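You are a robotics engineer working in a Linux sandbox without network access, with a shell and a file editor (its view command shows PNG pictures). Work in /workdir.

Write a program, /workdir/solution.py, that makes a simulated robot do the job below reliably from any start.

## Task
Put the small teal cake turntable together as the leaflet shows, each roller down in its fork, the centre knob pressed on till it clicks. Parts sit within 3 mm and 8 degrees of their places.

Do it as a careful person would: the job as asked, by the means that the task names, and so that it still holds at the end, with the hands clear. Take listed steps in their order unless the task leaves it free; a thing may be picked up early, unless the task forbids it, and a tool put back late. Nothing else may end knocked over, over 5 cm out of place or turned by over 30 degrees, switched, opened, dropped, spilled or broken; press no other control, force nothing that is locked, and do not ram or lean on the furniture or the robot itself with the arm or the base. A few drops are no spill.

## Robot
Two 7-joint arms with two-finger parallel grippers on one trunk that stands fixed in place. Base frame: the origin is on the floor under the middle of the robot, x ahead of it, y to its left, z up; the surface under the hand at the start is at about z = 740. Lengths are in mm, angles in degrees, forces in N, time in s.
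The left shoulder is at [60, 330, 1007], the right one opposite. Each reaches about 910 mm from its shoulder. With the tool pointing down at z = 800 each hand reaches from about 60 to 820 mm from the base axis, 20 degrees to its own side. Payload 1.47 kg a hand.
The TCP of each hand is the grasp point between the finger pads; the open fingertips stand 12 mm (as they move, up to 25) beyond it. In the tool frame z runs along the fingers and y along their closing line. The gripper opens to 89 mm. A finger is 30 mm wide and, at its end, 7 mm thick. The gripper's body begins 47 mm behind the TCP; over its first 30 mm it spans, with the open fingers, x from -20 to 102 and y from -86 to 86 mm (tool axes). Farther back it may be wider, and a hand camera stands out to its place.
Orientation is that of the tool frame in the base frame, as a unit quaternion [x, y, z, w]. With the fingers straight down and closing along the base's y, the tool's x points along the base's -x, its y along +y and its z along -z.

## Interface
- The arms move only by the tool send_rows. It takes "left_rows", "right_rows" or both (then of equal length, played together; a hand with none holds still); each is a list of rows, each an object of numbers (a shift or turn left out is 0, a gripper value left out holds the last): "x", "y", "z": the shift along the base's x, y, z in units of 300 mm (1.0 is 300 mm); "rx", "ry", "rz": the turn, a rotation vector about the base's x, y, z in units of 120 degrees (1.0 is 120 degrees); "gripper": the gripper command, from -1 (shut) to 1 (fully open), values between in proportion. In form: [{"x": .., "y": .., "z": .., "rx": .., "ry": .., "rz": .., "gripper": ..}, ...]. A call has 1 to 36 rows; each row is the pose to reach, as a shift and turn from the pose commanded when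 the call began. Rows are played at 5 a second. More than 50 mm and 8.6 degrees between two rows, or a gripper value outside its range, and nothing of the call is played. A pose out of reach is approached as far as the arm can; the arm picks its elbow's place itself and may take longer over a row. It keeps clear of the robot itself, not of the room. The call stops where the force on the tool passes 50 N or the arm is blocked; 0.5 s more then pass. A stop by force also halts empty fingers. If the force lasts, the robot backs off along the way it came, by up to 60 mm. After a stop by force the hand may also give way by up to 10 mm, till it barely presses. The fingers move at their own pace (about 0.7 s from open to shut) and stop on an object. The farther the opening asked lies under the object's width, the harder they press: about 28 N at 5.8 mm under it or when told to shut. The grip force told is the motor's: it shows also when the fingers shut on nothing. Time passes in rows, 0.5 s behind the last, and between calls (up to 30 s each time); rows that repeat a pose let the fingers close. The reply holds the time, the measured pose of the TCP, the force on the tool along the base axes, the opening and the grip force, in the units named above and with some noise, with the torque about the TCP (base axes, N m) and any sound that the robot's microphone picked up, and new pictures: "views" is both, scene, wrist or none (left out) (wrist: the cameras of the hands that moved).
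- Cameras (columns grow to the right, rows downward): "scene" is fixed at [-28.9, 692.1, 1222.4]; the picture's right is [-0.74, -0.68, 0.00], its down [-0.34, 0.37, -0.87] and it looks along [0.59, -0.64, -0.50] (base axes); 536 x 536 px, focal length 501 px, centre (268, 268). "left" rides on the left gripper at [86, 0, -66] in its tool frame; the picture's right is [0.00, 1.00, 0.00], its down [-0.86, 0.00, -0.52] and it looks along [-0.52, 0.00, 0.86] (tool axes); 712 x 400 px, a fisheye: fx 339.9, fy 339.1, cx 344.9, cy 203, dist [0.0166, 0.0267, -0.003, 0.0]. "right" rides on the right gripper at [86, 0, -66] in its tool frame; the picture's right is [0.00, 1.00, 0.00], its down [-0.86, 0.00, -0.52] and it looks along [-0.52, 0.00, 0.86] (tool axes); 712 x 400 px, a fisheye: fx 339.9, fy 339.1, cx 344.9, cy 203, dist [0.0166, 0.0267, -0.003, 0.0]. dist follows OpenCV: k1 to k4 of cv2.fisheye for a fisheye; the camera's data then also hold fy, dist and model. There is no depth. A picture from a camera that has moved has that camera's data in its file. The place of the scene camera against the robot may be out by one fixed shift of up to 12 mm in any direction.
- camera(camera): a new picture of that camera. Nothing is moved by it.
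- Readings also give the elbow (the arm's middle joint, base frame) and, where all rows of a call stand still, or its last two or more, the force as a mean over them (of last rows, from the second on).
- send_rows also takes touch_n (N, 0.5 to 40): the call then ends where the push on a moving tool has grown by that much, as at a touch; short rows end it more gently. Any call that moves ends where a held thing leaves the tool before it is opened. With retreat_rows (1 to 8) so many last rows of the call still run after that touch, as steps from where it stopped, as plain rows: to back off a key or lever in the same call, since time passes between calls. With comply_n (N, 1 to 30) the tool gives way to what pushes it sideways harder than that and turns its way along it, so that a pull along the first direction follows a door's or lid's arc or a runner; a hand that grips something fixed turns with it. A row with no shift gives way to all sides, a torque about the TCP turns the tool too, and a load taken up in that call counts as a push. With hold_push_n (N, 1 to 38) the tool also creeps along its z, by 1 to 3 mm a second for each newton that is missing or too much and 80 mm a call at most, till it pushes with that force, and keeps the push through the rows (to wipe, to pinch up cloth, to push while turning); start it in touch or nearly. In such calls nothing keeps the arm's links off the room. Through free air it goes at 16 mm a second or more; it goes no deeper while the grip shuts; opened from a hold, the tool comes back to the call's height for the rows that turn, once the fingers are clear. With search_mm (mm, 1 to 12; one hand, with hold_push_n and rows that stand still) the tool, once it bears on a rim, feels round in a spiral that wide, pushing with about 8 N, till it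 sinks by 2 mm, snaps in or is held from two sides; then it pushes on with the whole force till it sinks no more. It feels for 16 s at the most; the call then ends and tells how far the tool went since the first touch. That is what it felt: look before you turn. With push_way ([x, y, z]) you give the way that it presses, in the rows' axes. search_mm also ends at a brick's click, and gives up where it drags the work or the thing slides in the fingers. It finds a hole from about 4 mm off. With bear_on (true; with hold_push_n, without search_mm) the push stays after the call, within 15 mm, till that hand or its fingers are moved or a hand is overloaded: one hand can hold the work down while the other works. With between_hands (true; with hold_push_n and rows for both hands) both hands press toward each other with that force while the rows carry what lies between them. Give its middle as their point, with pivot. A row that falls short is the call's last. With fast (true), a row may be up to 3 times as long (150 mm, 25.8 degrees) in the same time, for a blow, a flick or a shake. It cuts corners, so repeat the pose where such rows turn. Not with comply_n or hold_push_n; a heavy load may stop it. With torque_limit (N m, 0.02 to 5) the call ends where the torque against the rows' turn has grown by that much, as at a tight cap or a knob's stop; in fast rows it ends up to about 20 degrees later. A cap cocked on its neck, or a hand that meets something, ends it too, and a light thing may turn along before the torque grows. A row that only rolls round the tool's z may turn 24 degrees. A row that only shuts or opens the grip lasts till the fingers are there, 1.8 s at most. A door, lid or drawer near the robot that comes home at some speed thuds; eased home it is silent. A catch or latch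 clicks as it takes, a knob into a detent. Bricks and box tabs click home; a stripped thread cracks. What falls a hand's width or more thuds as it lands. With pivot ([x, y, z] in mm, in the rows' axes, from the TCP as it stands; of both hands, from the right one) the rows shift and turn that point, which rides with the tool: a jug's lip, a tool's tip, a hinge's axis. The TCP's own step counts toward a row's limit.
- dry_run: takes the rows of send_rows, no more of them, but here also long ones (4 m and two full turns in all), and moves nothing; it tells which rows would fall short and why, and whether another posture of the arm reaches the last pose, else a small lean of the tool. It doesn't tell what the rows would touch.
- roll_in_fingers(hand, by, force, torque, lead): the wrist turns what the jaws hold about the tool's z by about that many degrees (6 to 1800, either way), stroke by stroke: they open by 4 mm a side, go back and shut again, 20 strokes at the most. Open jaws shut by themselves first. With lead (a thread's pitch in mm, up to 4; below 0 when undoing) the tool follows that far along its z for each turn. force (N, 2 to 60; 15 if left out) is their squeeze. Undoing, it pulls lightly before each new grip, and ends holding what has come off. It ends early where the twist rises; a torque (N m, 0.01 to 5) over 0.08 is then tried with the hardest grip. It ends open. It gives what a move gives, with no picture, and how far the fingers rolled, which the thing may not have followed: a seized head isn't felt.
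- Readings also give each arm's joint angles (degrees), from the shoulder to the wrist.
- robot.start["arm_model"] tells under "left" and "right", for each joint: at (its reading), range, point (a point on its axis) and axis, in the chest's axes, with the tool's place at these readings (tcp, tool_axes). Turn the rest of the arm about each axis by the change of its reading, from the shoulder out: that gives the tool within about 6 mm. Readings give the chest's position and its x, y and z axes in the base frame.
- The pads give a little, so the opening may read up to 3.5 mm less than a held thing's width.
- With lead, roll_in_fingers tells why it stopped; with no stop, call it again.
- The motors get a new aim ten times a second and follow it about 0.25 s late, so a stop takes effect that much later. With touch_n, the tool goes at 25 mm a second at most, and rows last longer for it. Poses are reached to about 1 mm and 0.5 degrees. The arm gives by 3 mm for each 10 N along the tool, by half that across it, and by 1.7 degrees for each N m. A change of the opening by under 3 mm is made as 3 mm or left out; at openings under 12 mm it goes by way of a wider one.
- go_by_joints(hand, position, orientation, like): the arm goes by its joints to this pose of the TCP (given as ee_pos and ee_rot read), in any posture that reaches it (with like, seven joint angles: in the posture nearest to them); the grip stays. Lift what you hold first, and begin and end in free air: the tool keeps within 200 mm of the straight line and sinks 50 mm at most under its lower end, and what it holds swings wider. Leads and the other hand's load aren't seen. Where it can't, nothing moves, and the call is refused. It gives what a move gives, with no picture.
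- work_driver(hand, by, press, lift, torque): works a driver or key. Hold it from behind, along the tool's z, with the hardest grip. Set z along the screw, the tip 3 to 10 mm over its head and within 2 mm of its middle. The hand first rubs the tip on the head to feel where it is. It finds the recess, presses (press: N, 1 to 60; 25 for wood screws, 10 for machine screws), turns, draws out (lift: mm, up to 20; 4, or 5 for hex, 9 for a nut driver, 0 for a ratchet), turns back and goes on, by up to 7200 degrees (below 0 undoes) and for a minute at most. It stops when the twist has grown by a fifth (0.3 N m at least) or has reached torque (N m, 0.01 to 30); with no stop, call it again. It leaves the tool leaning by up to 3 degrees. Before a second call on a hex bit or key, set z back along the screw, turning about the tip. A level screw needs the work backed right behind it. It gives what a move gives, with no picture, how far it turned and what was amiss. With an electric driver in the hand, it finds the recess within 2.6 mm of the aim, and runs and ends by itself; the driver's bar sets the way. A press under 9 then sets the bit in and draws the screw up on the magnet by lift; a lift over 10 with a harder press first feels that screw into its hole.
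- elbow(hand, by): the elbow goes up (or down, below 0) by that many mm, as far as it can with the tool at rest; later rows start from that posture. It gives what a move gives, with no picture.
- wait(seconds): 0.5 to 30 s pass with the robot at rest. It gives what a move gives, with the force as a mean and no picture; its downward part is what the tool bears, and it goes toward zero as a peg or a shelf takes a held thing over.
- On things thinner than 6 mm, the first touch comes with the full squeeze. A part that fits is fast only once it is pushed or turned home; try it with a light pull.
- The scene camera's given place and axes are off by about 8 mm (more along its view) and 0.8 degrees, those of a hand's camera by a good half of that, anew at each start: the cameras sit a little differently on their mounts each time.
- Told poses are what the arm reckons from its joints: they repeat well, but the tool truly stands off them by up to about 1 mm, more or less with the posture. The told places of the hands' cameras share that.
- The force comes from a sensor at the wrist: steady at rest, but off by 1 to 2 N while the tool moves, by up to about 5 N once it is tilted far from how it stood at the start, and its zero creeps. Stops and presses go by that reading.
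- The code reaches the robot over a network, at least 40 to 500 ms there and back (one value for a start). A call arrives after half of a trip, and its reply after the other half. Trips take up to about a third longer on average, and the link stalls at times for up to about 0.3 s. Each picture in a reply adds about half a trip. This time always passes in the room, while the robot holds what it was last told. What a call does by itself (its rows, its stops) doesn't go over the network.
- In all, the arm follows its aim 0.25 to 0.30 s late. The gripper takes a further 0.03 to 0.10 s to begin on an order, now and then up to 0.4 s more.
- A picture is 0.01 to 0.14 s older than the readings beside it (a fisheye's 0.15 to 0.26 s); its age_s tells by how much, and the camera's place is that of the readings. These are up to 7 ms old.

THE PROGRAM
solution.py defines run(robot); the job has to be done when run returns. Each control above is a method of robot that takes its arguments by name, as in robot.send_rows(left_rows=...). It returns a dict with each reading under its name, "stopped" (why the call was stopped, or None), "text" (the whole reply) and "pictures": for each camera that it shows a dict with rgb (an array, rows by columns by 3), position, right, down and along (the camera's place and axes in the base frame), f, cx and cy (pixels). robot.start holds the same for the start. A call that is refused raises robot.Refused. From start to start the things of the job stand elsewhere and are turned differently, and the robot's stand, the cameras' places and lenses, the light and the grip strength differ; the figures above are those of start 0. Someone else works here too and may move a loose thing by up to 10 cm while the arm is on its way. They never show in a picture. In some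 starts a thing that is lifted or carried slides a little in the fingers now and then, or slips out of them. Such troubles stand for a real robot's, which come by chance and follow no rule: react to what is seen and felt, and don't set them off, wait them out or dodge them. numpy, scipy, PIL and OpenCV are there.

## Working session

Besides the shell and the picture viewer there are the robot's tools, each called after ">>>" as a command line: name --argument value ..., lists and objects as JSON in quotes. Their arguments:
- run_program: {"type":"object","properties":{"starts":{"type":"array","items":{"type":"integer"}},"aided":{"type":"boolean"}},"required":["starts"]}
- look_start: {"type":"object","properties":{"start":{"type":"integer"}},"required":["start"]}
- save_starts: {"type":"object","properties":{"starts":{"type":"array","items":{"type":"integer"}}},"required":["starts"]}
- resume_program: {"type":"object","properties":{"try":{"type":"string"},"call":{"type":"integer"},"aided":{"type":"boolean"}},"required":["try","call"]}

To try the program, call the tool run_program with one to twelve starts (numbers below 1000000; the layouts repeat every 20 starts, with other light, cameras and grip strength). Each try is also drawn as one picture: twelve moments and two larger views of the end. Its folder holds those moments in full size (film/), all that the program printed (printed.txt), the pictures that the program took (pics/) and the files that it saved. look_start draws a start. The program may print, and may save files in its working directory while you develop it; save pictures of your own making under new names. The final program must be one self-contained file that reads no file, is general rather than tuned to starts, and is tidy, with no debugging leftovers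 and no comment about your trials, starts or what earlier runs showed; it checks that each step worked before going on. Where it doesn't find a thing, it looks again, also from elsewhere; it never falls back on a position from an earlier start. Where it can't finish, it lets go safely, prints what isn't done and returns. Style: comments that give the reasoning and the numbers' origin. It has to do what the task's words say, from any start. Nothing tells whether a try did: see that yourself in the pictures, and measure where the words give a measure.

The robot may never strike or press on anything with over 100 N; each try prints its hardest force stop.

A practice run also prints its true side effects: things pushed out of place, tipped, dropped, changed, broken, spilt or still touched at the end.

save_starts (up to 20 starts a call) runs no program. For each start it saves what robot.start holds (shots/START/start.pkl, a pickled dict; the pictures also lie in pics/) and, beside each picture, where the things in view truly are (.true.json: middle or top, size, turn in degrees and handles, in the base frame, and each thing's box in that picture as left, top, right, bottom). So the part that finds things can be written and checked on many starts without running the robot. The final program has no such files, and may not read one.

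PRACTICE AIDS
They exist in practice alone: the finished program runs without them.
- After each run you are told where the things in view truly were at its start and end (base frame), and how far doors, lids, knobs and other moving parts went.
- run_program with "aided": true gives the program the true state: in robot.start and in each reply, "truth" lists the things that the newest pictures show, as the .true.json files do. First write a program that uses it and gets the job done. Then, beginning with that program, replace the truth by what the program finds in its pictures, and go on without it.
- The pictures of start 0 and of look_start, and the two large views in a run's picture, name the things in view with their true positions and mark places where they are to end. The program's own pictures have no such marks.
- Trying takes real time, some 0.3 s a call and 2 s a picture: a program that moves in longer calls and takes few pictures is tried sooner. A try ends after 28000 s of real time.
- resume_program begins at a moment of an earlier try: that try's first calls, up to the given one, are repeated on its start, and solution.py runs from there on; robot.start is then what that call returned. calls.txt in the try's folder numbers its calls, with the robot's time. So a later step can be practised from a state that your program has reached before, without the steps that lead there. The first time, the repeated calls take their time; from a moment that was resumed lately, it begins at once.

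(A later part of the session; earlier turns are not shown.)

```bash
cd /workdir && ls dev runs | head -80 && cat dev/build.sh && cat dev/p1_head.py && cat dev/p2_vision.py
```

```text
dev:
a.png
base.py
build.sh
ex1.py
ex2.py
ex3.py
ex4.py
ex5.py
ex6.py
ex7.py
ex8.py
footer.py
heL0.pkl
m1.py
m2.py
m3.py
m4.py
m5.py
m6.py
p1_head.py
p2_vision.py
p3_hand.py
p4_job.py
t1.py
t2.py
t3.py
t4.py
t5.py
t6.py
tv.py
vis.py

runs:
002_start0
003_start0
004_start0
005_start0
006_start0
008_start0
009_start0
010_start0
010_start1
010_start2
011_start0
011_start3
012_start0
012_start1
012_start3
013_start0
013_start2
013_start3
014_start3
015_start0
016_start0
017_start10
017_start11
017_start4
017_start5
017_start6
017_start7
017_start8
017_start9
#!/bin/bash
cd /workdir/dev
if [ "$1" = final ]; then cat p1_head.py p2_vision.py p3_hand.py p4_job.py > ../solution.py; else cat p1_head.py p2_vision.py p3_hand.py p4_job.py footer.py $1 > ../solution.py; fi
python3 -m py_compile ../solution.py && wc -l ../solution.py; rm -rf ../__pycache__
"""Assemble the small cake turntable in the order of its leaflet.

1 foot (stays where it stands), 2 bush onto the spindle, 3 roller cage over the bush,
4 five rollers into the forks, 5 platter onto the spindle, 6 knob pressed on till it clicks.

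The fits leave 1.5 to 2.5 mm of lead-in, less than the error of the hand camera's given
mount, so that camera is first calibrated on the foot's track. Every part is then located by
fitting its outline to the pictures: before it is gripped, in the fingers, and once in place.
Lengths are in mm, angles in degrees, forces in N.
"""
import math

import cv2
import numpy as np
from scipy import ndimage
from scipy.spatial.transform import Rotation

# Sizes of the parts, measured in calibrated pictures. A part's origin is the middle of its
# underside; a roller's is its centre.
TABLE_Z = 740.0          # from the task; the calibration refines it
TRACK_H = 20.3           # the foot's grey track above the table
SPINDLE_H = 41.7         # the spindle's tip above the track
BUSH_H, KNOB_H, CAGE_H, PLATTER_H = 19.0, 15.0, 18.0, 18.0
SKIRT_H = 10.0           # the platter's rim hangs this far below its plate
FORK_R = 52.0            # a roller's centre from the spindle
ROLLER_R = 11.0
HOLDER_H = 12.0          # the rollers' block; their centres lie 7 mm above it
HOLE_R, HOLE_AT = 14.0, 31.0    # the platter's two finger holes

X, Y, Z = np.eye(3)


def turn(axis, degrees):
    return Rotation.from_euler(axis, degrees, degrees=True).as_matrix()


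def wrap(angle, period=360.0):
    return (angle + period / 2) % period - period / 2


def heading(degrees):
    return turn('z', degrees) @ X


def bearing(vector):
    return math.degrees(math.atan2(vector[1], vector[0]))


def apart(a, b):
    """Distance between two places, seen from above."""
    return math.hypot(a[0] - b[0], a[1] - b[1])


# A part's pose is the vector (x, y, z, yaw, pitch, roll).
def make_pose(place, yaw=0.0, pitch=0.0, roll=0.0):
    return np.array([*place, yaw, pitch, roll], float)


def axes_of(pose):
    return turn('ZYX', pose[3:])


def placed(pose, points):
    return points @ axes_of(pose).T + pose[:3]


def tip_reach(opening):
    """How far the fingertips stand beyond the TCP: they swing on 55 mm links, 12 mm when open."""
    return math.sqrt(55.0 ** 2 - (opening / 2 - 8.9) ** 2) - 30.0


# ---------------------------------------------------------------------------------- pictures

def box(xs, ys, zs):
    return np.array([[x, y, z] for x in xs for y in ys for z in zs], float)


def circle(radius, z=0.0, count=48):
    angles = np.arange(count) * 2 * np.pi / count
    return np.column_stack([radius * np.cos(angles), radius * np.sin(angles), np.full(count, z)])


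class View:
    """A hand camera's picture, with the geometry to go between pixels and the room."""

    def __init__(self, picture, hand):
        self.hand = hand
        self.rgb = picture['rgb'].astype(np.float32)
        u, _, vt = np.linalg.svd(np.column_stack([picture[k] for k in ('right', 'down', 'along')]))
        self.axes, self.place = u @ vt, np.array(picture['position'], float)
        self.focal = np.array([picture['f'], picture['fy']])
        self.centre = np.array([picture['cx'], picture['cy']])
        self.dist = picture['dist']
        self.colours = {}
        self.free = self._mask_fingers(hand)

    def project(self, points, mount=None):
        """Pixels of points. mount is the camera's shift and turn from its given place."""
        mount = self.hand.mount if mount is None else mount
        q = ((points - self.place) @ self.axes - mount[:3]) @ turn('xyz', mount[3:])
        off_axis = np.hypot(q[..., 0], q[..., 1]) + 1e-9
        angle = np.arctan2(off_axis, q[..., 2])
        bent = angle * np.polyval([*self.dist[::-1], 1.0], angle ** 2)
        return q[..., :2] * (bent / off_axis)[..., None] * self.focal + self.centre

    def _mask_fingers(self, hand):
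        """Where the picture shows the room: not the fingers and their links, not the lens' rim."""
        free = (self.rgb.max(axis=2) > 0).astype(np.uint8)
        free = cv2.erode(cv2.morphologyEx(free, cv2.MORPH_CLOSE, np.ones((15, 15))), np.ones((7, 7)))
        inner, tip = hand.opening / 2, tip_reach(hand.opening)
        for side in (-1, 1):
            pad = box((-16, 16), (side * (inner - 0.5), side * (inner + 9)), (tip - 45, tip + 1))
            link = box((-17, 19), (side * inner, side * (inner + 28)), (tip - 60, tip - 36))
            for piece in (pad, link):
                pixels = self.project(piece @ hand.axes.T + hand.tcp).round().astype(np.int32)
                cv2.fillConvexPoly(free, cv2.convexHull(pixels), 0)
        return cv2.erode(free, np.ones((5, 5)), borderValue=0).astype(np.float32)

    def colour(self, name):
        """How teal, pink, golden, dark or black each pixel is. Ratios, so the light drops out."""
        if name not in self.colours:
            r, g, b = cv2.split(cv2.GaussianBlur(self.rgb, (0, 0), 0.7) + 6)
            self.colours[name] = {
                'teal': lambda: (g - r) / (g + r),
                'pink': lambda: 2 * (r + b - 2 * g) / (r + b + 2 * g),
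                'gold': lambda: (r - b) / (r + b),
                'dark': lambda: -0.3 * np.log(r + g + b),
                # Dark and colourless: a shadow is dark too, but keeps the colour of its ground.
                'black': lambda: self.colour('dark') - (np.hypot(r - g, r - b) / (r + g + b + 30)) * 1.5,
            }[name]()
        return self.colours[name]

    def on_wood(self, place):
        """Whether a small thing has bare wood round it, as no drawing on the leaflet has."""
        pixels = self.project(circle(25) + place)
        pixels = pixels[sample(self.free, pixels) > 0.99]
        wood = (sample(self.colour('gold'), pixels) > 0.08) & (sample(self.colour('teal'), pixels) < -0.04)
        return wood.sum() > 0.5 * len(wood)


def sample(image, pixels):
    """The image between its pixels; 0 outside it."""
    return ndimage.map_coordinates(image, [pixels[..., 1], pixels[..., 0]], order=1)


# ------------------------------------------------------------------------------------ shapes

class Rings:
    """Flat circles, each (centre, radius, colour, side, half).

    side is 1 where the colour lies inside the circle, else -1. half is 1 or -1 where only the
    half near to or far from the camera shows as an edge, else 0.
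    """

    def __init__(self, circles):
        self.circles = circles

    def outline(self, view, pose):
        """Points of the part, the picture's direction out of the colour there, and the colour."""
        edges = []
        for centre, radius, colour, side, half in self.circles:
            points = circle(radius, count=int(24 + radius)) + centre
            pixels = view.project(placed(pose, points))
            along = np.roll(pixels, -1, axis=0) - np.roll(pixels, 1, axis=0)
            normals = along[:, ::-1] * (1, -1) / np.linalg.norm(along, axis=1)[:, None]
            outward = np.sign(np.sum(normals * (pixels - pixels.mean(axis=0))))
            to_camera = (view.place - pose[:3]) @ axes_of(pose) - centre
            keep = half * (points - centre) @ to_camera >= 0
            edges.append((points[keep], normals[keep] * outward * side, colour))
        return edges


class Solid:
    """A part of one colour made of convex pieces. Its outline below 'floor' may be hidden."""

    def __init__(self, colour, pieces, floor=-np.inf):
        self.colour, self.pieces, self.floor = colour, pieces, floor

    def outline(self, view, pose):
        covered = np.zeros(view.free.shape, np.uint8)
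        points, normals = [], []
        for piece in self.pieces:
            pixels = view.project(placed(pose, piece))
            order = cv2.convexHull(pixels.astype(np.float32), returnPoints=False)[:, 0]
            cv2.fillConvexPoly(covered, (pixels[order] * 16).round().astype(np.int32), 1, shift=4)
            loop = np.append(order, order[0])
            sides = np.diff(pixels[loop], axis=0)
            lengths = np.linalg.norm(sides, axis=1) + 1e-9
            ends = np.append(0, np.cumsum(lengths))
            at = np.arange(1.0, ends[-1], 2.5)          # a point every 2.5 pixels
            side = np.searchsorted(ends, at) - 1
            points.append(np.column_stack([np.interp(at, ends, c) for c in piece[loop].T]))
            normals.append(sides[side][:, ::-1] * (1, -1) / lengths[side][:, None])
        points, normals = np.vstack(points), np.vstack(normals)
        world = placed(pose, points)
        pixels = view.project(world)
        keep = world[:, 2] - pose[2] > self.floor
        for beyond in (2.0, 3.5):                       # only edges against the background
            keep &= sample(covered, pixels + beyond * normals) == 0
        return [(points[keep], normals[keep], self.colour)]


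def turned_piece(*profile):
    return np.vstack([circle(radius, z) for radius, z in profile])


def cage_pieces():
    """The hub and five arms; each fork is two cheeks, two side bars and four posts."""
    arm = [box((17, 42), (-3.8, 3.8), (0, 5))]
    for side in (-1, 1):
        cheek = (FORK_R + side * 7, FORK_R + side * 10.8)
        arm.append(box(cheek, (-15, 15), (0, 7.2)))
        arm.append(box((44, 60), (side * 12, side * 15), (0, 4.5)))
        post = ((3, 7), (11, 7), (7.8, 16.8), (5, 16.8), (3, 12))
        arm += [np.array([[r, way * t, z] for r in cheek for t, z in post]) for way in (-1, 1)]
    hub = turned_piece((18, 0), (18, CAGE_H - 0.6))
    return [hub] + [piece @ turn('z', 72 * k).T for k in range(5) for piece in arm]


TREAD = turned_piece((10, -6), (11, -5), (11, 5), (10, 6))[:, ::-1]     # its axle lies along x

# The foot's origin is the middle of its track. The platter has two raised teal rings; through
# its holes the dark shows between the near top edge and the far bottom edge.
FOOT = Rings([((0, 0, 0), 44.0, 'teal', 1, 0), ((0, 0, 0), 60.0, 'teal', -1, 0)])
PLATTER = Rings([((0, 0, PLATTER_H + 0.8), radius, 'teal', side, 0)
                 for radius, side in ((58.4, -1), (63.7, 1), (78.4, -1), (83.7, 1))]
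                + [((at, 0, z), HOLE_R, 'dark', 1, half)
                   for at in (-HOLE_AT, HOLE_AT) for z, half in ((PLATTER_H, 1), (SKIRT_H, -1))])
BUSH = Solid('gold', [turned_piece((11, 0), (11, BUSH_H - 1.7), (9.3, BUSH_H))])
KNOB = Solid('teal', [turned_piece((11, 0), (11, KNOB_H - 2), (9, KNOB_H))])
CAGE = Solid('black', cage_pieces())
ROLLER = Solid('pink', [TREAD], floor=-6.0)             # the rest may be in a pocket or a fork


# ----------------------------------------------------------------------------------- fitting

EDGE_STEP = 0.05        # least change of a colour over two pixels that counts as an edge
EDGE_NOISE = 1.5        # pixels; more than one edge's scatter, as neighbours share their errors
MOUNT_SPREAD = (5, 5, 5, 0.5, 0.5, 0.5)      # the error of a hand camera's given place and axes


def find_edges(view, shape, pose, window, mount=None):
    """Look across the expected outline, window pixels either way, for the colour's steepest drop.

    Gives the part's points, the normals, the edges' pixels, and how many points were in sight.
    """
    steps = np.arange(-window - 1, window + 1.01, 0.25)
    middles = steps[4:-4]
    found, in_sight = [], 0
    for points, normals, colour in shape.outline(view, pose):
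        pixels = view.project(placed(pose, points), mount)
        across = pixels[:, None] + normals[:, None] * steps[:, None]
        free = sample(view.free, across).min(axis=1, initial=1) > 0.99
        profile = sample(view.colour(colour), across)
        drop = profile[:, :-8] - profile[:, 8:]
        peak, at = drop.max(axis=1), drop.argmax(axis=1)
        weight = np.clip(drop - 0.6 * peak[:, None], 0, None) * (abs(middles - middles[at, None]) < 2.1)
        offset = weight @ middles / (weight.sum(axis=1) + 1e-9)
        good = free & (peak > EDGE_STEP) & (at > 0) & (at < len(middles) - 1)
        found.append((points[good], normals[good], (pixels + normals * offset[:, None])[good]))
        in_sight += free.sum()
    return *(np.vstack(column) for column in zip(*found)), in_sight


def fit(views, shape, pose, spread, windows=(8, 4, 3), calibrate=False):
    """Move a shape onto its edges in the views; with calibrate, the camera's mount too.

    spread tells how far each number of the pose may be off (0: it is known). Gives the pose and
    the share of the outline that lies within 1.2 pixels of an edge, in the worst of the views.
    """
    hand = views[0].hand
    first = np.array([*pose, *hand.mount, 0.0])         # the last: pixels by which blur swells it
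    spread = np.array([*spread, *(MOUNT_SPREAD if calibrate else (0,) * 6), 0.3], float)
    free, now = np.flatnonzero(spread), first.copy()

    def misses(state):
        return [np.sum((view.project(placed(state[:6], points), state[6:12]) - pixels) * normals, axis=1)
                + state[12] for view, (points, normals, pixels, _) in zip(views, edges)]

    for window in windows:
        edges = [find_edges(view, shape, now[:6], window, now[6:12]) for view in views]
        miss = np.concatenate(misses(now))
        slopes = np.column_stack([(np.concatenate(misses(now + 0.01 * np.eye(13)[i])) - miss) / 0.01
                                  for i in free])
        prior, step = spread[free] ** -2, np.zeros(len(free))
        for scale in np.geomspace(window, window / 4, 8):      # stray edges count ever less
            weight = 1 / (1 + ((miss + slopes @ step) / scale) ** 2) / EDGE_NOISE ** 2
            step = -np.linalg.solve(slopes.T * weight @ slopes + np.diag(prior),
                                    slopes.T * weight @ miss + prior * (now - first)[free])
        now[free] += step
    share = min(np.sum(abs(miss) < 1.2) / max(in_sight, 20)
                for miss, (*_, in_sight) in zip(misses(now), edges))
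    if calibrate:
        hand.mount = now[6:12]
    return now[:6], share


# ----------------------------------------------------------------------------------- finding

MAP_STEP = 1.5          # mm per pixel of the pictures redrawn as seen from above


def spot_pattern(radius, _):
    return radius < 7, (radius > 20) & (radius < 26)


def foot_pattern(radius, _):
    return (abs(radius - 33) < 7) | (abs(radius - 69) < 5), abs(radius - 52) < 5


def platter_pattern(radius, _):
    from_ring = np.minimum(abs(radius - 61), abs(radius - 81))
    return from_ring < 2, (from_ring > 5) & (from_ring < 10)


def cage_pattern(radius, angle):
    angle = np.radians(wrap(angle, 72))
    out, across = radius * np.cos(angle), abs(radius * np.sin(angle))
    inside = (radius < 17) | ((out < 63) & (across < np.where(out < 41, 3.5, 14)))
    return inside, (radius > 24) & (radius < 70) & (across > np.where(out < 37, 9, 20))


class Part:
    """How a kind of part looks.

    pattern(radius, angle) tells where it has its colour, and where not, in a plane 'level'
    above its origin; contrast is about half of what a true one gives. 'rest' is the height of
    its origin above the table where it is laid out, 'symmetry' the turn after which it looks
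    the same (0 if it is round), 'radius' the room that it takes.
    """

    def __init__(self, name, shape, colour, pattern, contrast, level, rest, symmetry, radius):
        self.name, self.shape, self.colour, self.pattern = name, shape, colour, pattern
        self.contrast, self.level, self.rest = contrast, level, rest
        self.symmetry, self.radius = symmetry, radius

    def spread(self, sideways, height, yaw=10.0, tilt=0.0):
        return sideways, sideways, height, yaw if self.symmetry else 0, tilt, tilt

    def candidates(self, view, z):
        """Rough poses, the clearest first, of what looks like this part with its origin at z."""
        along = view.axes[:, 2]
        middle = view.place + along * (z + self.level - view.place[2]) / along[2]
        steps = np.arange(-200, 201) * MAP_STEP
        plane = middle + steps[:, None, None] * Y + steps[:, None] * X
        pixels = view.project(plane).astype(np.float32)
        seen = cv2.remap(view.free, pixels, None, cv2.INTER_NEAREST)
        colour = cv2.remap(view.colour(self.colour), pixels, None, cv2.INTER_LINEAR) * seen

        def mean_under(mask):
            kernel = mask.astype(np.float32) / mask.sum()
            total, cover = (cv2.filter2D(image, -1, kernel, borderType=cv2.BORDER_CONSTANT)
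                            for image in (colour, seen))
            return np.where(cover > 0.65, total / np.maximum(cover, 0.65), np.nan)

        span = int(max(self.radius + 8, 27) / MAP_STEP)
        y, x = np.mgrid[-span:span + 1, -span:span + 1] * MAP_STEP
        yaws = range(0, 72, 6) if self.pattern is cage_pattern else (0,)
        scores = []
        for yaw in yaws:
            inside, outside = self.pattern(np.hypot(x, y), np.degrees(np.arctan2(y, x)) - yaw)
            scores.append(np.nan_to_num(mean_under(inside) - mean_under(outside)))
        best = np.max(scores, axis=0)
        peaks = np.argwhere((best > self.contrast) & (best == ndimage.maximum_filter(best, span)))
        peaks = sorted(map(tuple, peaks), key=lambda peak: -best[peak])[:12]
        return [make_pose((*plane[peak][:2], z), yaws[np.argmax([s[peak] for s in scores])])
                for peak in peaks]

    def match(self, views, pose, height_spread):
        """The best fit of this part near a rough pose, whatever its yaw."""
        if self.shape is PLATTER:
            pose = fit(views, PLATTER, pose, (5, 5, height_spread, 0, 0, 0))[0]
            ring = placed(make_pose(pose[:3]), circle(HOLE_AT, PLATTER_H - 4, 180))
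            dark = sum(sample(view.colour('dark'), view.project(ring)) for view in views)
            pose[3] = 2 * np.argmax(ndimage.gaussian_filter1d(dark[:90] + dark[90:], 6, mode='wrap'))
        turns = (0, 45, 90, 135) if self.shape is ROLLER else (0,)
        return max((fit(views, self.shape, pose + (0, 0, 0, extra, 0, 0),
                        self.spread(5, height_spread, 20), (8, 6, 4, 3)) for extra in turns),
                   key=lambda result: result[1])


THE_FOOT = Part('foot', FOOT, 'teal', foot_pattern, 0.15, 0, TRACK_H, 0, 80)
THE_BUSH = Part('bush', BUSH, 'gold', spot_pattern, 0.12, 10, 0, 0, 11)
THE_CAGE = Part('cage', CAGE, 'black', cage_pattern, 0.2, 6, 0, 72, 65)
A_ROLLER = Part('roller', ROLLER, 'pink', spot_pattern, 0.12, 2, HOLDER_H + 7, 180, 13)
THE_PLATTER = Part('platter', PLATTER, 'teal', platter_pattern, 0.12, PLATTER_H, 0, 180, 95)
THE_KNOB = Part('knob', KNOB, 'teal', spot_pattern, 0.25, 10, 0, 0, 11)
```

```bash
cd /workdir && cat dev/p3_hand.py && cat dev/p4_job.py && cat dev/footer.py
```

```text
# -------------------------------------------------------------------------------------- hands

class Unfinished(Exception):
    """The job can't go on."""


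class Mishap(Exception):
    """This try at a step failed; the step may be tried again."""


def tool_axes(yaw, lean=0.0):
    """Fingers down, the camera looking towards yaw. A lean above 0 takes the wrist to its side."""
    return turn('ZY', (yaw, 180 - lean))


class Hand:
    """One arm with its gripper and camera. Moves are reckoned from the measured pose."""

    def __init__(self, robot, side):
        self.robot, self.side = robot, side
        self.mount = np.zeros(6)
        self.held = None            # the held part's (place, axes) in the tool frame
        self.take(robot.start)

    def take(self, reply):
        self.reply = reply
        self.tcp = np.array(reply[self.side + '_ee_pos'], float)
        self.axes = Rotation.from_quat(reply[self.side + '_ee_rot']).as_matrix()
        self.opening = reply[self.side + '_grip_width']
        self.force = np.array(reply[self.side + '_contact_force'], float)

    @property
    def yaw(self):
        """Between -90 and 270, the span in which the wrist is worked."""
        return wrap(bearing(self.axes[:, 1]) - 180) + 90

    def send(self, rows, **options):
        try:
            self.take(self.robot.send_rows(**{self.side + '_rows': rows}, **options))
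        except self.robot.Refused as refusal:
            raise Unfinished(f'a move was refused: {refusal}')
        return self.reply['stopped']

    def go(self, tcp=None, axes=None, opening=None, step=40.0, **options):
        """Go straight to a pose, step mm a row at the most. Gives why it was stopped, or None."""
        tcp = self.tcp if tcp is None else tcp
        axes = self.axes if axes is None else axes
        while True:
            shift = tcp - self.tcp
            swing = Rotation.from_matrix(axes @ self.axes.T).as_rotvec(degrees=True)
            count = max(1, math.ceil(np.linalg.norm(shift) / step), math.ceil(np.linalg.norm(swing) / 8))
            rows = []
            for done in np.arange(1, min(count, 36) + 1) / count:
                row = dict(zip(('x', 'y', 'z', 'rx', 'ry', 'rz'),
                               map(float, [*(shift * done / 300), *(swing * done / 120)])))
                if opening is not None:
                    row['gripper'] = opening / 44.5 - 1
                rows.append(row)
            before = self.tcp
            stopped = self.send(rows, **options)
            if stopped or count <= 36 or np.linalg.norm(self.tcp - before) < step:
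                return stopped

    def move(self, tcp=None, axes=None, opening=None, step=40.0):
        """A move through free air, which has to arrive."""
        stopped = self.go(tcp, axes, opening, step)
        if stopped:
            raise Mishap(stopped)
        if tcp is not None and np.linalg.norm(tcp - self.tcp) > 5:
            raise Mishap(f'the hand does not reach {np.round(tcp)}')

    def settle(self, tcp, axes):
        """A first move ends up to 1 mm off; take out the rest."""
        for _ in range(4):
            self.move(tcp, axes)
            if apart(tcp, self.tcp) < 0.35:
                break

    def grip(self, opening):
        self.send([{'gripper': opening / 44.5 - 1}])

    def look(self):
        """A picture is up to 0.26 s older than its camera's place, so the arm rests first."""
        self.take(self.robot.wait(seconds=0.5))
        return View(self.robot.camera(camera=self.side)['pictures'][self.side], self)

    def hold(self, pose):
        self.held = (pose[:3] - self.tcp) @ self.axes, self.axes.T @ axes_of(pose)

    def held_pose(self):
        angles = Rotation.from_matrix(self.axes @ self.held[1]).as_euler('ZYX', degrees=True)
        return make_pose(self.tcp + self.axes @ self.held[0], *angles)

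    def pose_for(self, pose):
        """The TCP and tool axes that bring the held part to a pose."""
        axes = axes_of(pose) @ self.held[1].T
        return pose[:3] - axes @ self.held[0], axes


# ---------------------------------------------------------------------------------------- job

SHOULDER = np.array([60.0, 330.0, 1007.0])      # the left one
REACH = 700.0
CAMERA = np.array([86.0, 0.0, -66.0])           # in the tool frame
PARKED = np.array([330.0, -430.0, 1060.0])


class Job:
    def __init__(self, robot):
        self.robot = robot
        self.hand = Hand(robot, 'left')
        self.table = TABLE_Z
        self.foot = None
        self.loose = {}
        self.cage = None

    # ---- looking

    def overview(self, x, y):
        self.rise(900)
        self.hand.move(np.array([x, y, self.table + 230]), tool_axes(15, -10), 89)
        return self.hand.look()

    def rise(self, z):
        if self.hand.tcp[2] < z - 3:
            self.hand.move(np.array([*self.hand.tcp[:2], z]))

    def found_in(self, views, part):
        """Poses of the part that two of the views agree on, the best first."""
        z = self.table + part.rest
        rough = [[pose for pose in part.candidates(view, z) if part.radius > 50 or view.on_wood(pose[:3])]
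                 for view in views]
        found = []
        for i in range(len(views)):
            for j in range(i):
                for a in rough[i]:
                    for b in rough[j]:
                        if apart(a, b) < 12 and all(apart(a, pose) > 15 for pose, _ in found):
                            start = make_pose((a[:3] + b[:3]) / 2, a[3])
                            pose, share = part.match([views[i], views[j]], start, 4)
                            if share > 0.45 and abs(pose[2] - z) < 14:
                                found.append((pose, share))
        return [pose for pose, _ in sorted(found, key=lambda result: -result[1])]

    def survey(self):
        Hand(self.robot, 'right').move(PARKED, tool_axes(-30))
        self.hand.take(self.robot.go_by_joints(hand='left', position=[420, 400, 970], orientation=Rotation.from_matrix(tool_axes(15, -10)).as_quat().tolist(), like=[43, -18, -50, 126, -13, 76, -165]))
        views = [self.overview(420, y) for y in (420, 300, 170, 40, -90)]
        feet = self.found_in(views, THE_FOOT)
        if not feet:
            raise Unfinished('no foot')
        self.foot = feet[0]
        self.calibrate(views)
        for part in (THE_BUSH, THE_CAGE, A_ROLLER, THE_PLATTER, THE_KNOB):
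            self.loose[part] = self.found_in(views, part)
            print(part.name, [np.round(p[:4], 1).tolist() for p in self.loose[part]])

    def aim(self, place, distance, yaw, lean):
        axes = tool_axes(yaw, lean)
        self.hand.move(place - axes @ (CAMERA + distance * np.array([-0.517, 0, 0.856])), axes)
        return self.hand.look()

    def calibrate(self, views):
        views = views + [self.aim(self.foot[:3], *pose) for pose in
                 ((190, 0, -5), (190, 70, -28), (190, 140, -25), (210, 140, 0), (190, 70, 12))]
        self.foot, share = fit(views, FOOT, self.foot, (10, 10, 5, 0, 0, 0), (16, 10, 5, 3), True)
        self.table = self.foot[2] - TRACK_H
        print('calibrated', self.hand.mount.round(2), self.foot[:3].round(2), share)

    def measure_foot(self, view):
        pose, share = fit([view], FOOT, self.foot, (5, 5, 0.3, 0, 0, 0))
        print('  foot', pose[:3].round(2), round(share, 2))
        if share < 0.3:
            raise Mishap('the foot is not where it was')
        self.foot[:2] = pose[:2]

    # ---- handling

    def grip_pose(self, point, width, yaw, lean):
        """The tool's pose with the middle of the fingertips' edge at a point."""
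        axes = tool_axes(yaw, lean)
        return point - axes @ (0, 0, tip_reach(width)), axes

    def travel(self, tcp, axes, opening=None, step=40.0):
        hand = self.hand
        height = max(tcp[2], self.table + TRACK_H + SPINDLE_H + 45)
        self.rise(height)
        if abs(tcp[1] - hand.tcp[1]) > 60 and abs(tcp[0] - hand.tcp[0]) > 60:
            far, near = sorted((tcp, hand.tcp), key=lambda p: -p[0])
            corner = np.array([near[0] + 30, far[1], height])
            hand.move(corner, axes if far is tcp else None, opening, step)
        hand.move(np.array([*tcp[:2], height]), axes, opening, step)
        if height > tcp[2] + 1:
            hand.move(tcp, axes, None, step)

    def inspect(self, part, pose, yaw, lean, opening):
        hand = self.hand
        axes = tool_axes(yaw, lean)
        top = np.array([*pose[:2], self.table + 30])
        self.travel(top + (0, 0, 95) - 35 * heading(yaw) + 35 * heading(yaw + 90), axes, opening)
        first = hand.look()
        near = sorted(part.candidates(first, pose[2]), key=lambda c: apart(c, pose))
        if near and 8 < apart(near[0], pose) < 130:
            print('  moved', near[0])
            return self.inspect(part, near[0], yaw, lean, opening)
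        hand.move(top + (0, 0, 55), axes)
        second = hand.look()
        pose, share = part.match([first, second], pose, 2)
        print('  inspect', part.name, pose.round(2), round(share, 2))
        if share < 0.45:
            raise Mishap(f'the {part.name} is not where it was')
        return pose

    def pick(self, part, pose, tcp, axes, width, opening):
        hand = self.hand
        hand.go(tcp + (0, 0, 28), axes, opening)
        hand.settle(tcp + (0, 0, 22), axes)
        if hand.go(tcp, axes, step=4, touch_n=6):
            raise Mishap('touched on the way down')
        hand.grip(width - (8 if part is THE_PLATTER else 4))
        print('  gripped', hand.opening, hand.tcp - tcp, hand.force)
        if abs(hand.opening - width + 1) > 3:
            raise Mishap('wrong width')
        pose = pose.copy()
        pose[:3] -= axes[:, 1] * ((pose[:3] - hand.tcp) @ axes[:, 1])
        hand.hold(pose)
        hand.move(hand.tcp + (0, 0, 25), step=10)

    def check_held(self, part, view):
        hand = self.hand
        expected = hand.held_pose()
        pose, share = fit([view], part.shape, expected, (0.7, 0.7, 2, 2 if part.radius > 50 else 0, 4, 1), (10, 5, 3))
        print('  held', (pose - expected).round(2), round(share, 2))

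    def bring(self, part, seat, clear, step=40.0):
        """Carry the held part to 'clear' above its seat, and look."""
        hand = self.hand
        above = seat + (0, 0, clear, 0, 0, 0)
        self.travel(*hand.pose_for(above), step=step)
        view = hand.look()
        self.check_held(part, view)
        return view

    def lower(self, seat, start, end, touch=6):
        hand = self.hand
        hand.settle(*hand.pose_for(seat + (0, 0, start, 0, 0, 0)))
        stopped = hand.go(*hand.pose_for(seat + (0, 0, end, 0, 0, 0)), step=2, touch_n=touch)
        left = hand.held_pose() - seat
        print('  lowered', left[:3].round(2), hand.force, bool(stopped))
        return left[2]

    def release(self, opening):
        hand = self.hand
        hand.grip(opening)
        hand.held = None
        hand.move(hand.tcp + (0, 0, 60), step=20)

    def easy_yaw(self, place):
        return max(0.0, bearing(place - SHOULDER) + 15)

    # ---- the leaflet's steps

    def fit_bush(self):
        pose = self.loose[THE_BUSH][0]
        yaw = self.easy_yaw(pose[:3])
        pose = self.inspect(THE_BUSH, pose, yaw, 0, 40)
        pose[2:4] = self.table, yaw
        self.pick(THE_BUSH, pose, *self.grip_pose(pose[:3] + (0, 0, 4), 22, yaw, 0), 22, 34)
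        self.measure_foot(self.bring(THE_BUSH, make_pose(self.foot[:3], yaw), SPINDLE_H + 12))
        self.lower(make_pose(self.foot[:3], yaw), SPINDLE_H + 3, -1.5)
        self.release(32)
        print('  bush', fit([self.hand.look()], BUSH, self.foot, (0.3, 0.3, 5, 0, 0, 0)))

    def fit_cage(self):
        pose = self.loose[THE_CAGE][0]
        lean = float(np.clip((apart(pose, SHOULDER) - REACH + 20) / 4, 0, 18))
        yaw = bearing(pose[:3] - SHOULDER) + 20 if lean else 0
        pose = self.inspect(THE_CAGE, pose, yaw, lean, 60)
        pose[2] = self.table
        pose[3] = wrap(pose[3] - yaw + 16, 72) - 16 + yaw
        self.pick(THE_CAGE, pose, *self.grip_pose(pose[:3] + (0, 0, 7 + lean / 4), 36, yaw, lean), 36, 46)
        goal = 0 if yaw - pose[3] > -10 else 72
        self.measure_foot(self.bring(THE_CAGE, make_pose(self.foot[:3], goal), SPINDLE_H + 12))
        self.lower(make_pose(self.foot[:3], goal), BUSH_H + 4, -1.5)
        self.release(46)
        self.cage, share = fit([self.hand.look()], CAGE, make_pose(self.foot[:3], 0), (0.5, 0.5, 3, 10, 0, 0))
        print('  cage', self.cage.round(2), share)

    def fork(self, k):
        direction = self.cage[3] + 72 * k
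        return make_pose(self.cage[:3] * (1, 1, 0) + FORK_R * heading(direction) + (self.foot[2] + ROLLER_R) * Z,
                         wrap(direction - 72, 180) + 72)

    def fit_rollers(self):
        rollers = sorted(self.loose[A_ROLLER][:5], key=lambda pose: pose[0])
        for k, pose in zip((0, 3, 1, 4, 2), rollers):
            lean = 12 if pose[0] > rollers[-1][0] - 25 else 0
            yaw = wrap(pose[3], 180)
            pose = self.inspect(A_ROLLER, pose, yaw, lean, 40)
            pose[2], pose[3] = self.table + A_ROLLER.rest, wrap(pose[3], 180)
            yaw = pose[3]
            depth = 4.0 if lean else 6.0
            point = pose[:3] - depth * Z + (4 * heading(yaw) + 0.85 * Z) * bool(lean)
            self.pick(A_ROLLER, pose, *self.grip_pose(point, 22, yaw, lean), 22, 32)
            view = self.bring(A_ROLLER, self.fork(k), 40)
            self.measure_foot(view)
            self.cage, share = fit([view], CAGE, make_pose(self.foot[:3], self.cage[3]), (0.4, 0.4, 0, 5, 0, 0))
            print('  cage', self.cage.round(2), round(share, 2))
            self.lower(self.fork(k), 20, 3, 3)
            self.release(30)
            pose, share = fit([self.hand.look()], ROLLER, self.fork(k), (0.5, 0.5, 3, 5, 3, 0))
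            print('  roller', (pose - self.fork(k)).round(2), round(share, 2))

    def fit_platter(self):
        hand = self.hand
        pose = self.loose[THE_PLATTER][0]
        self.travel(np.array([*pose[:2], self.table + 150]), tool_axes(20, -15), 44)
        pose, share = THE_PLATTER.match([hand.look()], pose, 1)
        yaw = wrap(pose[3] - 90 - 70, 180) + 70
        axes = tool_axes(yaw, -35)
        offset = (PLATTER_H - 4.5) * Z + 1.6 * heading(yaw + 180) - axes @ (-15, 0, tip_reach(34))
        hand.move(pose[:3] + offset + (0, 0, 60), axes)
        pose, share = fit([hand.look()], PLATTER, make_pose(pose[:3], yaw + 90), (3, 3, 0.5, 3, 0, 0))
        print('  platter', pose.round(2), round(share, 2))
        pose[2] = self.table
        self.pick(THE_PLATTER, pose, pose[:3] + offset, tool_axes(pose[3] - 90, -35), 35, 44)
        seat = make_pose(self.foot[:3] + (2 * ROLLER_R - SKIRT_H) * Z, 90 + 90)
        self.rise(hand.tcp[2] + 50)
        self.bring(THE_PLATTER, seat, 38, 25)
        self.lower(seat, 23, -1.5, 8)
        self.release(44)
        print('  platter', fit([hand.look()], PLATTER, seat, (1, 1, 3, 3, 3, 3)), seat)

    def fit_knob(self):
        hand = self.hand
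        pose = self.loose[THE_KNOB][0]
        yaw = self.easy_yaw(pose[:3])
        pose = self.inspect(THE_KNOB, pose, yaw, 0, 40)
        pose[2:4] = self.table, yaw
        self.pick(THE_KNOB, pose, *self.grip_pose(pose[:3] + (0, 0, 4), 22, yaw, 0), 22, 34)
        seat = make_pose(self.foot[:3] + 30 * Z, yaw)
        self.bring(THE_KNOB, seat, 24)
        self.lower(seat, 15, -2, 6)
        print(hand.reply['text'][-300:])
        hand.send([{}] * 12, hold_push_n=36)
        print('  pressed', (hand.held_pose() - seat).round(2), hand.force, hand.reply['text'][-500:])
        self.release(32)
        print('  knob', fit([hand.look()], KNOB, seat, (0.3, 0.3, 5, 0, 0, 0)), seat)


def run(robot):
    job = Job(robot)
    job.survey()
    for step in (job.fit_bush, job.fit_cage, job.fit_rollers, job.fit_platter, job.fit_knob):
        print(step.__name__)
        step()
    job.rise(950)


# ---- development hooks
import pickle as _pickle
np.set_printoptions(precision=2, suppress=True, linewidth=200)
_run, _look, _send = run, Hand.look, Hand.send
_views, _log = [], []
def _look2(self):
    v = _look(self)
    _views.append(dict(rgb=v.rgb.astype(np.uint8), position=v.place, right=v.axes[:, 0], down=v.axes[:, 1], along=v.axes[:, 2], f=v.focal[0], fy=v.focal[1],
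                       cx=v.centre[0], cy=v.centre[1], dist=v.dist, tcp=self.tcp, quat=Rotation.from_matrix(self.axes).as_quat(), w=self.opening, mount=self.mount.copy(), time=self.reply['time']))
    _log.append(f'    view {len(_views) - 1}')
    return v
def _send2(self, rows, **o):
    before = self.tcp
    try: return _send(self, rows, **o)
    finally:
        r = self.reply; want = np.array([rows[-1].get(k, 0) for k in 'xyz']) * 300
        extra = [l for l in r['text'].split('\n') if not l.startswith(('time', 'left_', 'right_', 'chest', 'left joints', 'right joints', 'stops so'))]
        _log.append(f"{r['time']:.1f} {self.side[0]} n{len(rows)} {o or ''} at {self.tcp} yaw {self.yaw:.0f} err {self.tcp - before - want} f {self.force} w {self.opening} j {np.round(r[self.side + '_joint angles']).astype(int).tolist()} {' | '.join(extra)}")
_print = print
def print(*a):
    _print(*a); _log.append('## ' + ' '.join(map(str, a)))
Hand.look, Hand.send = _look2, _send2
def run(robot):
    try: _run(robot)
    finally:
        _pickle.dump(_views, open('views.pkl', 'wb')); open('log.txt', 'w').write('\n'.join(_log) + '\n')
```

```bash
cd /workdir && cat dev/tv.py && cat dev/m5.py | head -60
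```

```text
import pickle, types, time
exec(open('/workdir/dev/p1_head.py').read()+open('/workdir/dev/p2_vision.py').read())
np.set_printoptions(precision=2,suppress=True,linewidth=170)
class H:
    def __init__(s,mount=None): s.mount=np.zeros(6) if mount is None else np.array(mount,float)
    def view(s,p):
        s.tcp=np.array(p['tcp']); s.axes=Rotation.from_quat(p['quat']).as_matrix(); s.opening=p['w']; return View(p,s)
def overlay(v,shape,pose,k=3,pad=15,size=None,window=3):
    im=cv2.resize(255*(v.rgb/255)**0.7,None,fx=k,fy=k,interpolation=cv2.INTER_CUBIC); im=np.clip(im,0,255).astype(np.uint8)
    fr=cv2.resize(v.free,None,fx=k,fy=k)<.5; im[fr]=im[fr]*0.7+np.array([0,0,60])
    allp=[]
    for pts,n,c in shape.outline(v,pose):
        uv=v.project(placed(pose,pts)); allp.append(uv)
        for u in uv: cv2.circle(im,tuple(((u+.5)*k-.5).round().astype(int)),1,(255,0,0),-1)
    pts,n,px,_=find_edges(v,shape,pose,window)
    for u in px: cv2.circle(im,tuple(((u+.5)*k-.5).round().astype(int)),1,(0,255,0),-1)
    allp=np.vstack(allp); c=(allp.min(0)+allp.max(0))/2*k
    if size is None: size=((allp.max(0)-allp.min(0)+2*pad)*k).astype(int)
    return cv2.getRectSubPix(im,(int(size[0]),int(size[1])),tuple(float(round(x)) for x in c))
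def tile(ims,n):
    h=max(i.shape[0] for i in ims); w=max(i.shape[1] for i in ims)
    ims=[np.pad(i,((0,h-i.shape[0]),(0,w-i.shape[1]),(0,0))) for i in ims]; ims+=[ims[0]*0]*(-len(ims)%n)
    return np.vstack([np.hstack(ims[i:i+n]) for i in range(0,len(ims),n)])
def save(name, im): cv2.imwrite(name, np.clip(im, 0, 255).astype(np.uint8)[:, :, ::-1])
from vis import *
import json
np.set_printoptions(precision=2,suppress=True,linewidth=170)
X,Y,Z=np.eye(3)
def truth(s):
    T={}
    for c in ['scene','left','right']:
        for t in json.load(open(f'../shots/{s}/pics/000_{c}.true.json'))['things']: T[(t['name'],tuple(t['centre']))]=t
    return list(T.values())
if __name__=='__main__':
  rows=[]
  for s in range(40):
    d=pickle.load(open(f'../shots/{s}/start.pkl','rb')); T=truth(s); G={t['name']:np.array(t['centre']) for t in T}
    R=np.array([t['centre'] for t in T if t['name']=='turntable roller'])
    if s<20: print(s,'roller max x - leaflet x',R[:,0].max()-G['turntable leaflet'][0],'min y - leaflet y',R[:,1].min()-G['turntable leaflet'][1], G['turntable foot'],end=' | ')
    else: print(s,G['turntable foot'],end=' | ')
    if s%2: print()
    col=[]
    for n,c,h in [('bronze bush','right',25),('centre knob','right',25),('roller cage','right',70),('turntable foot','right',90),('turntable foot','left',90),('turntable roller','left',25)]:
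        v=View(d['pictures'][c]); col.append(v.plane(G[n]+[0,0,5],-Y,-X,(h,h),h/37)[:75,:75])
    rows.append(np.vstack(col))
  save('a.png',np.vstack([np.hstack(rows[:20]),np.hstack(rows[20:])]))
```

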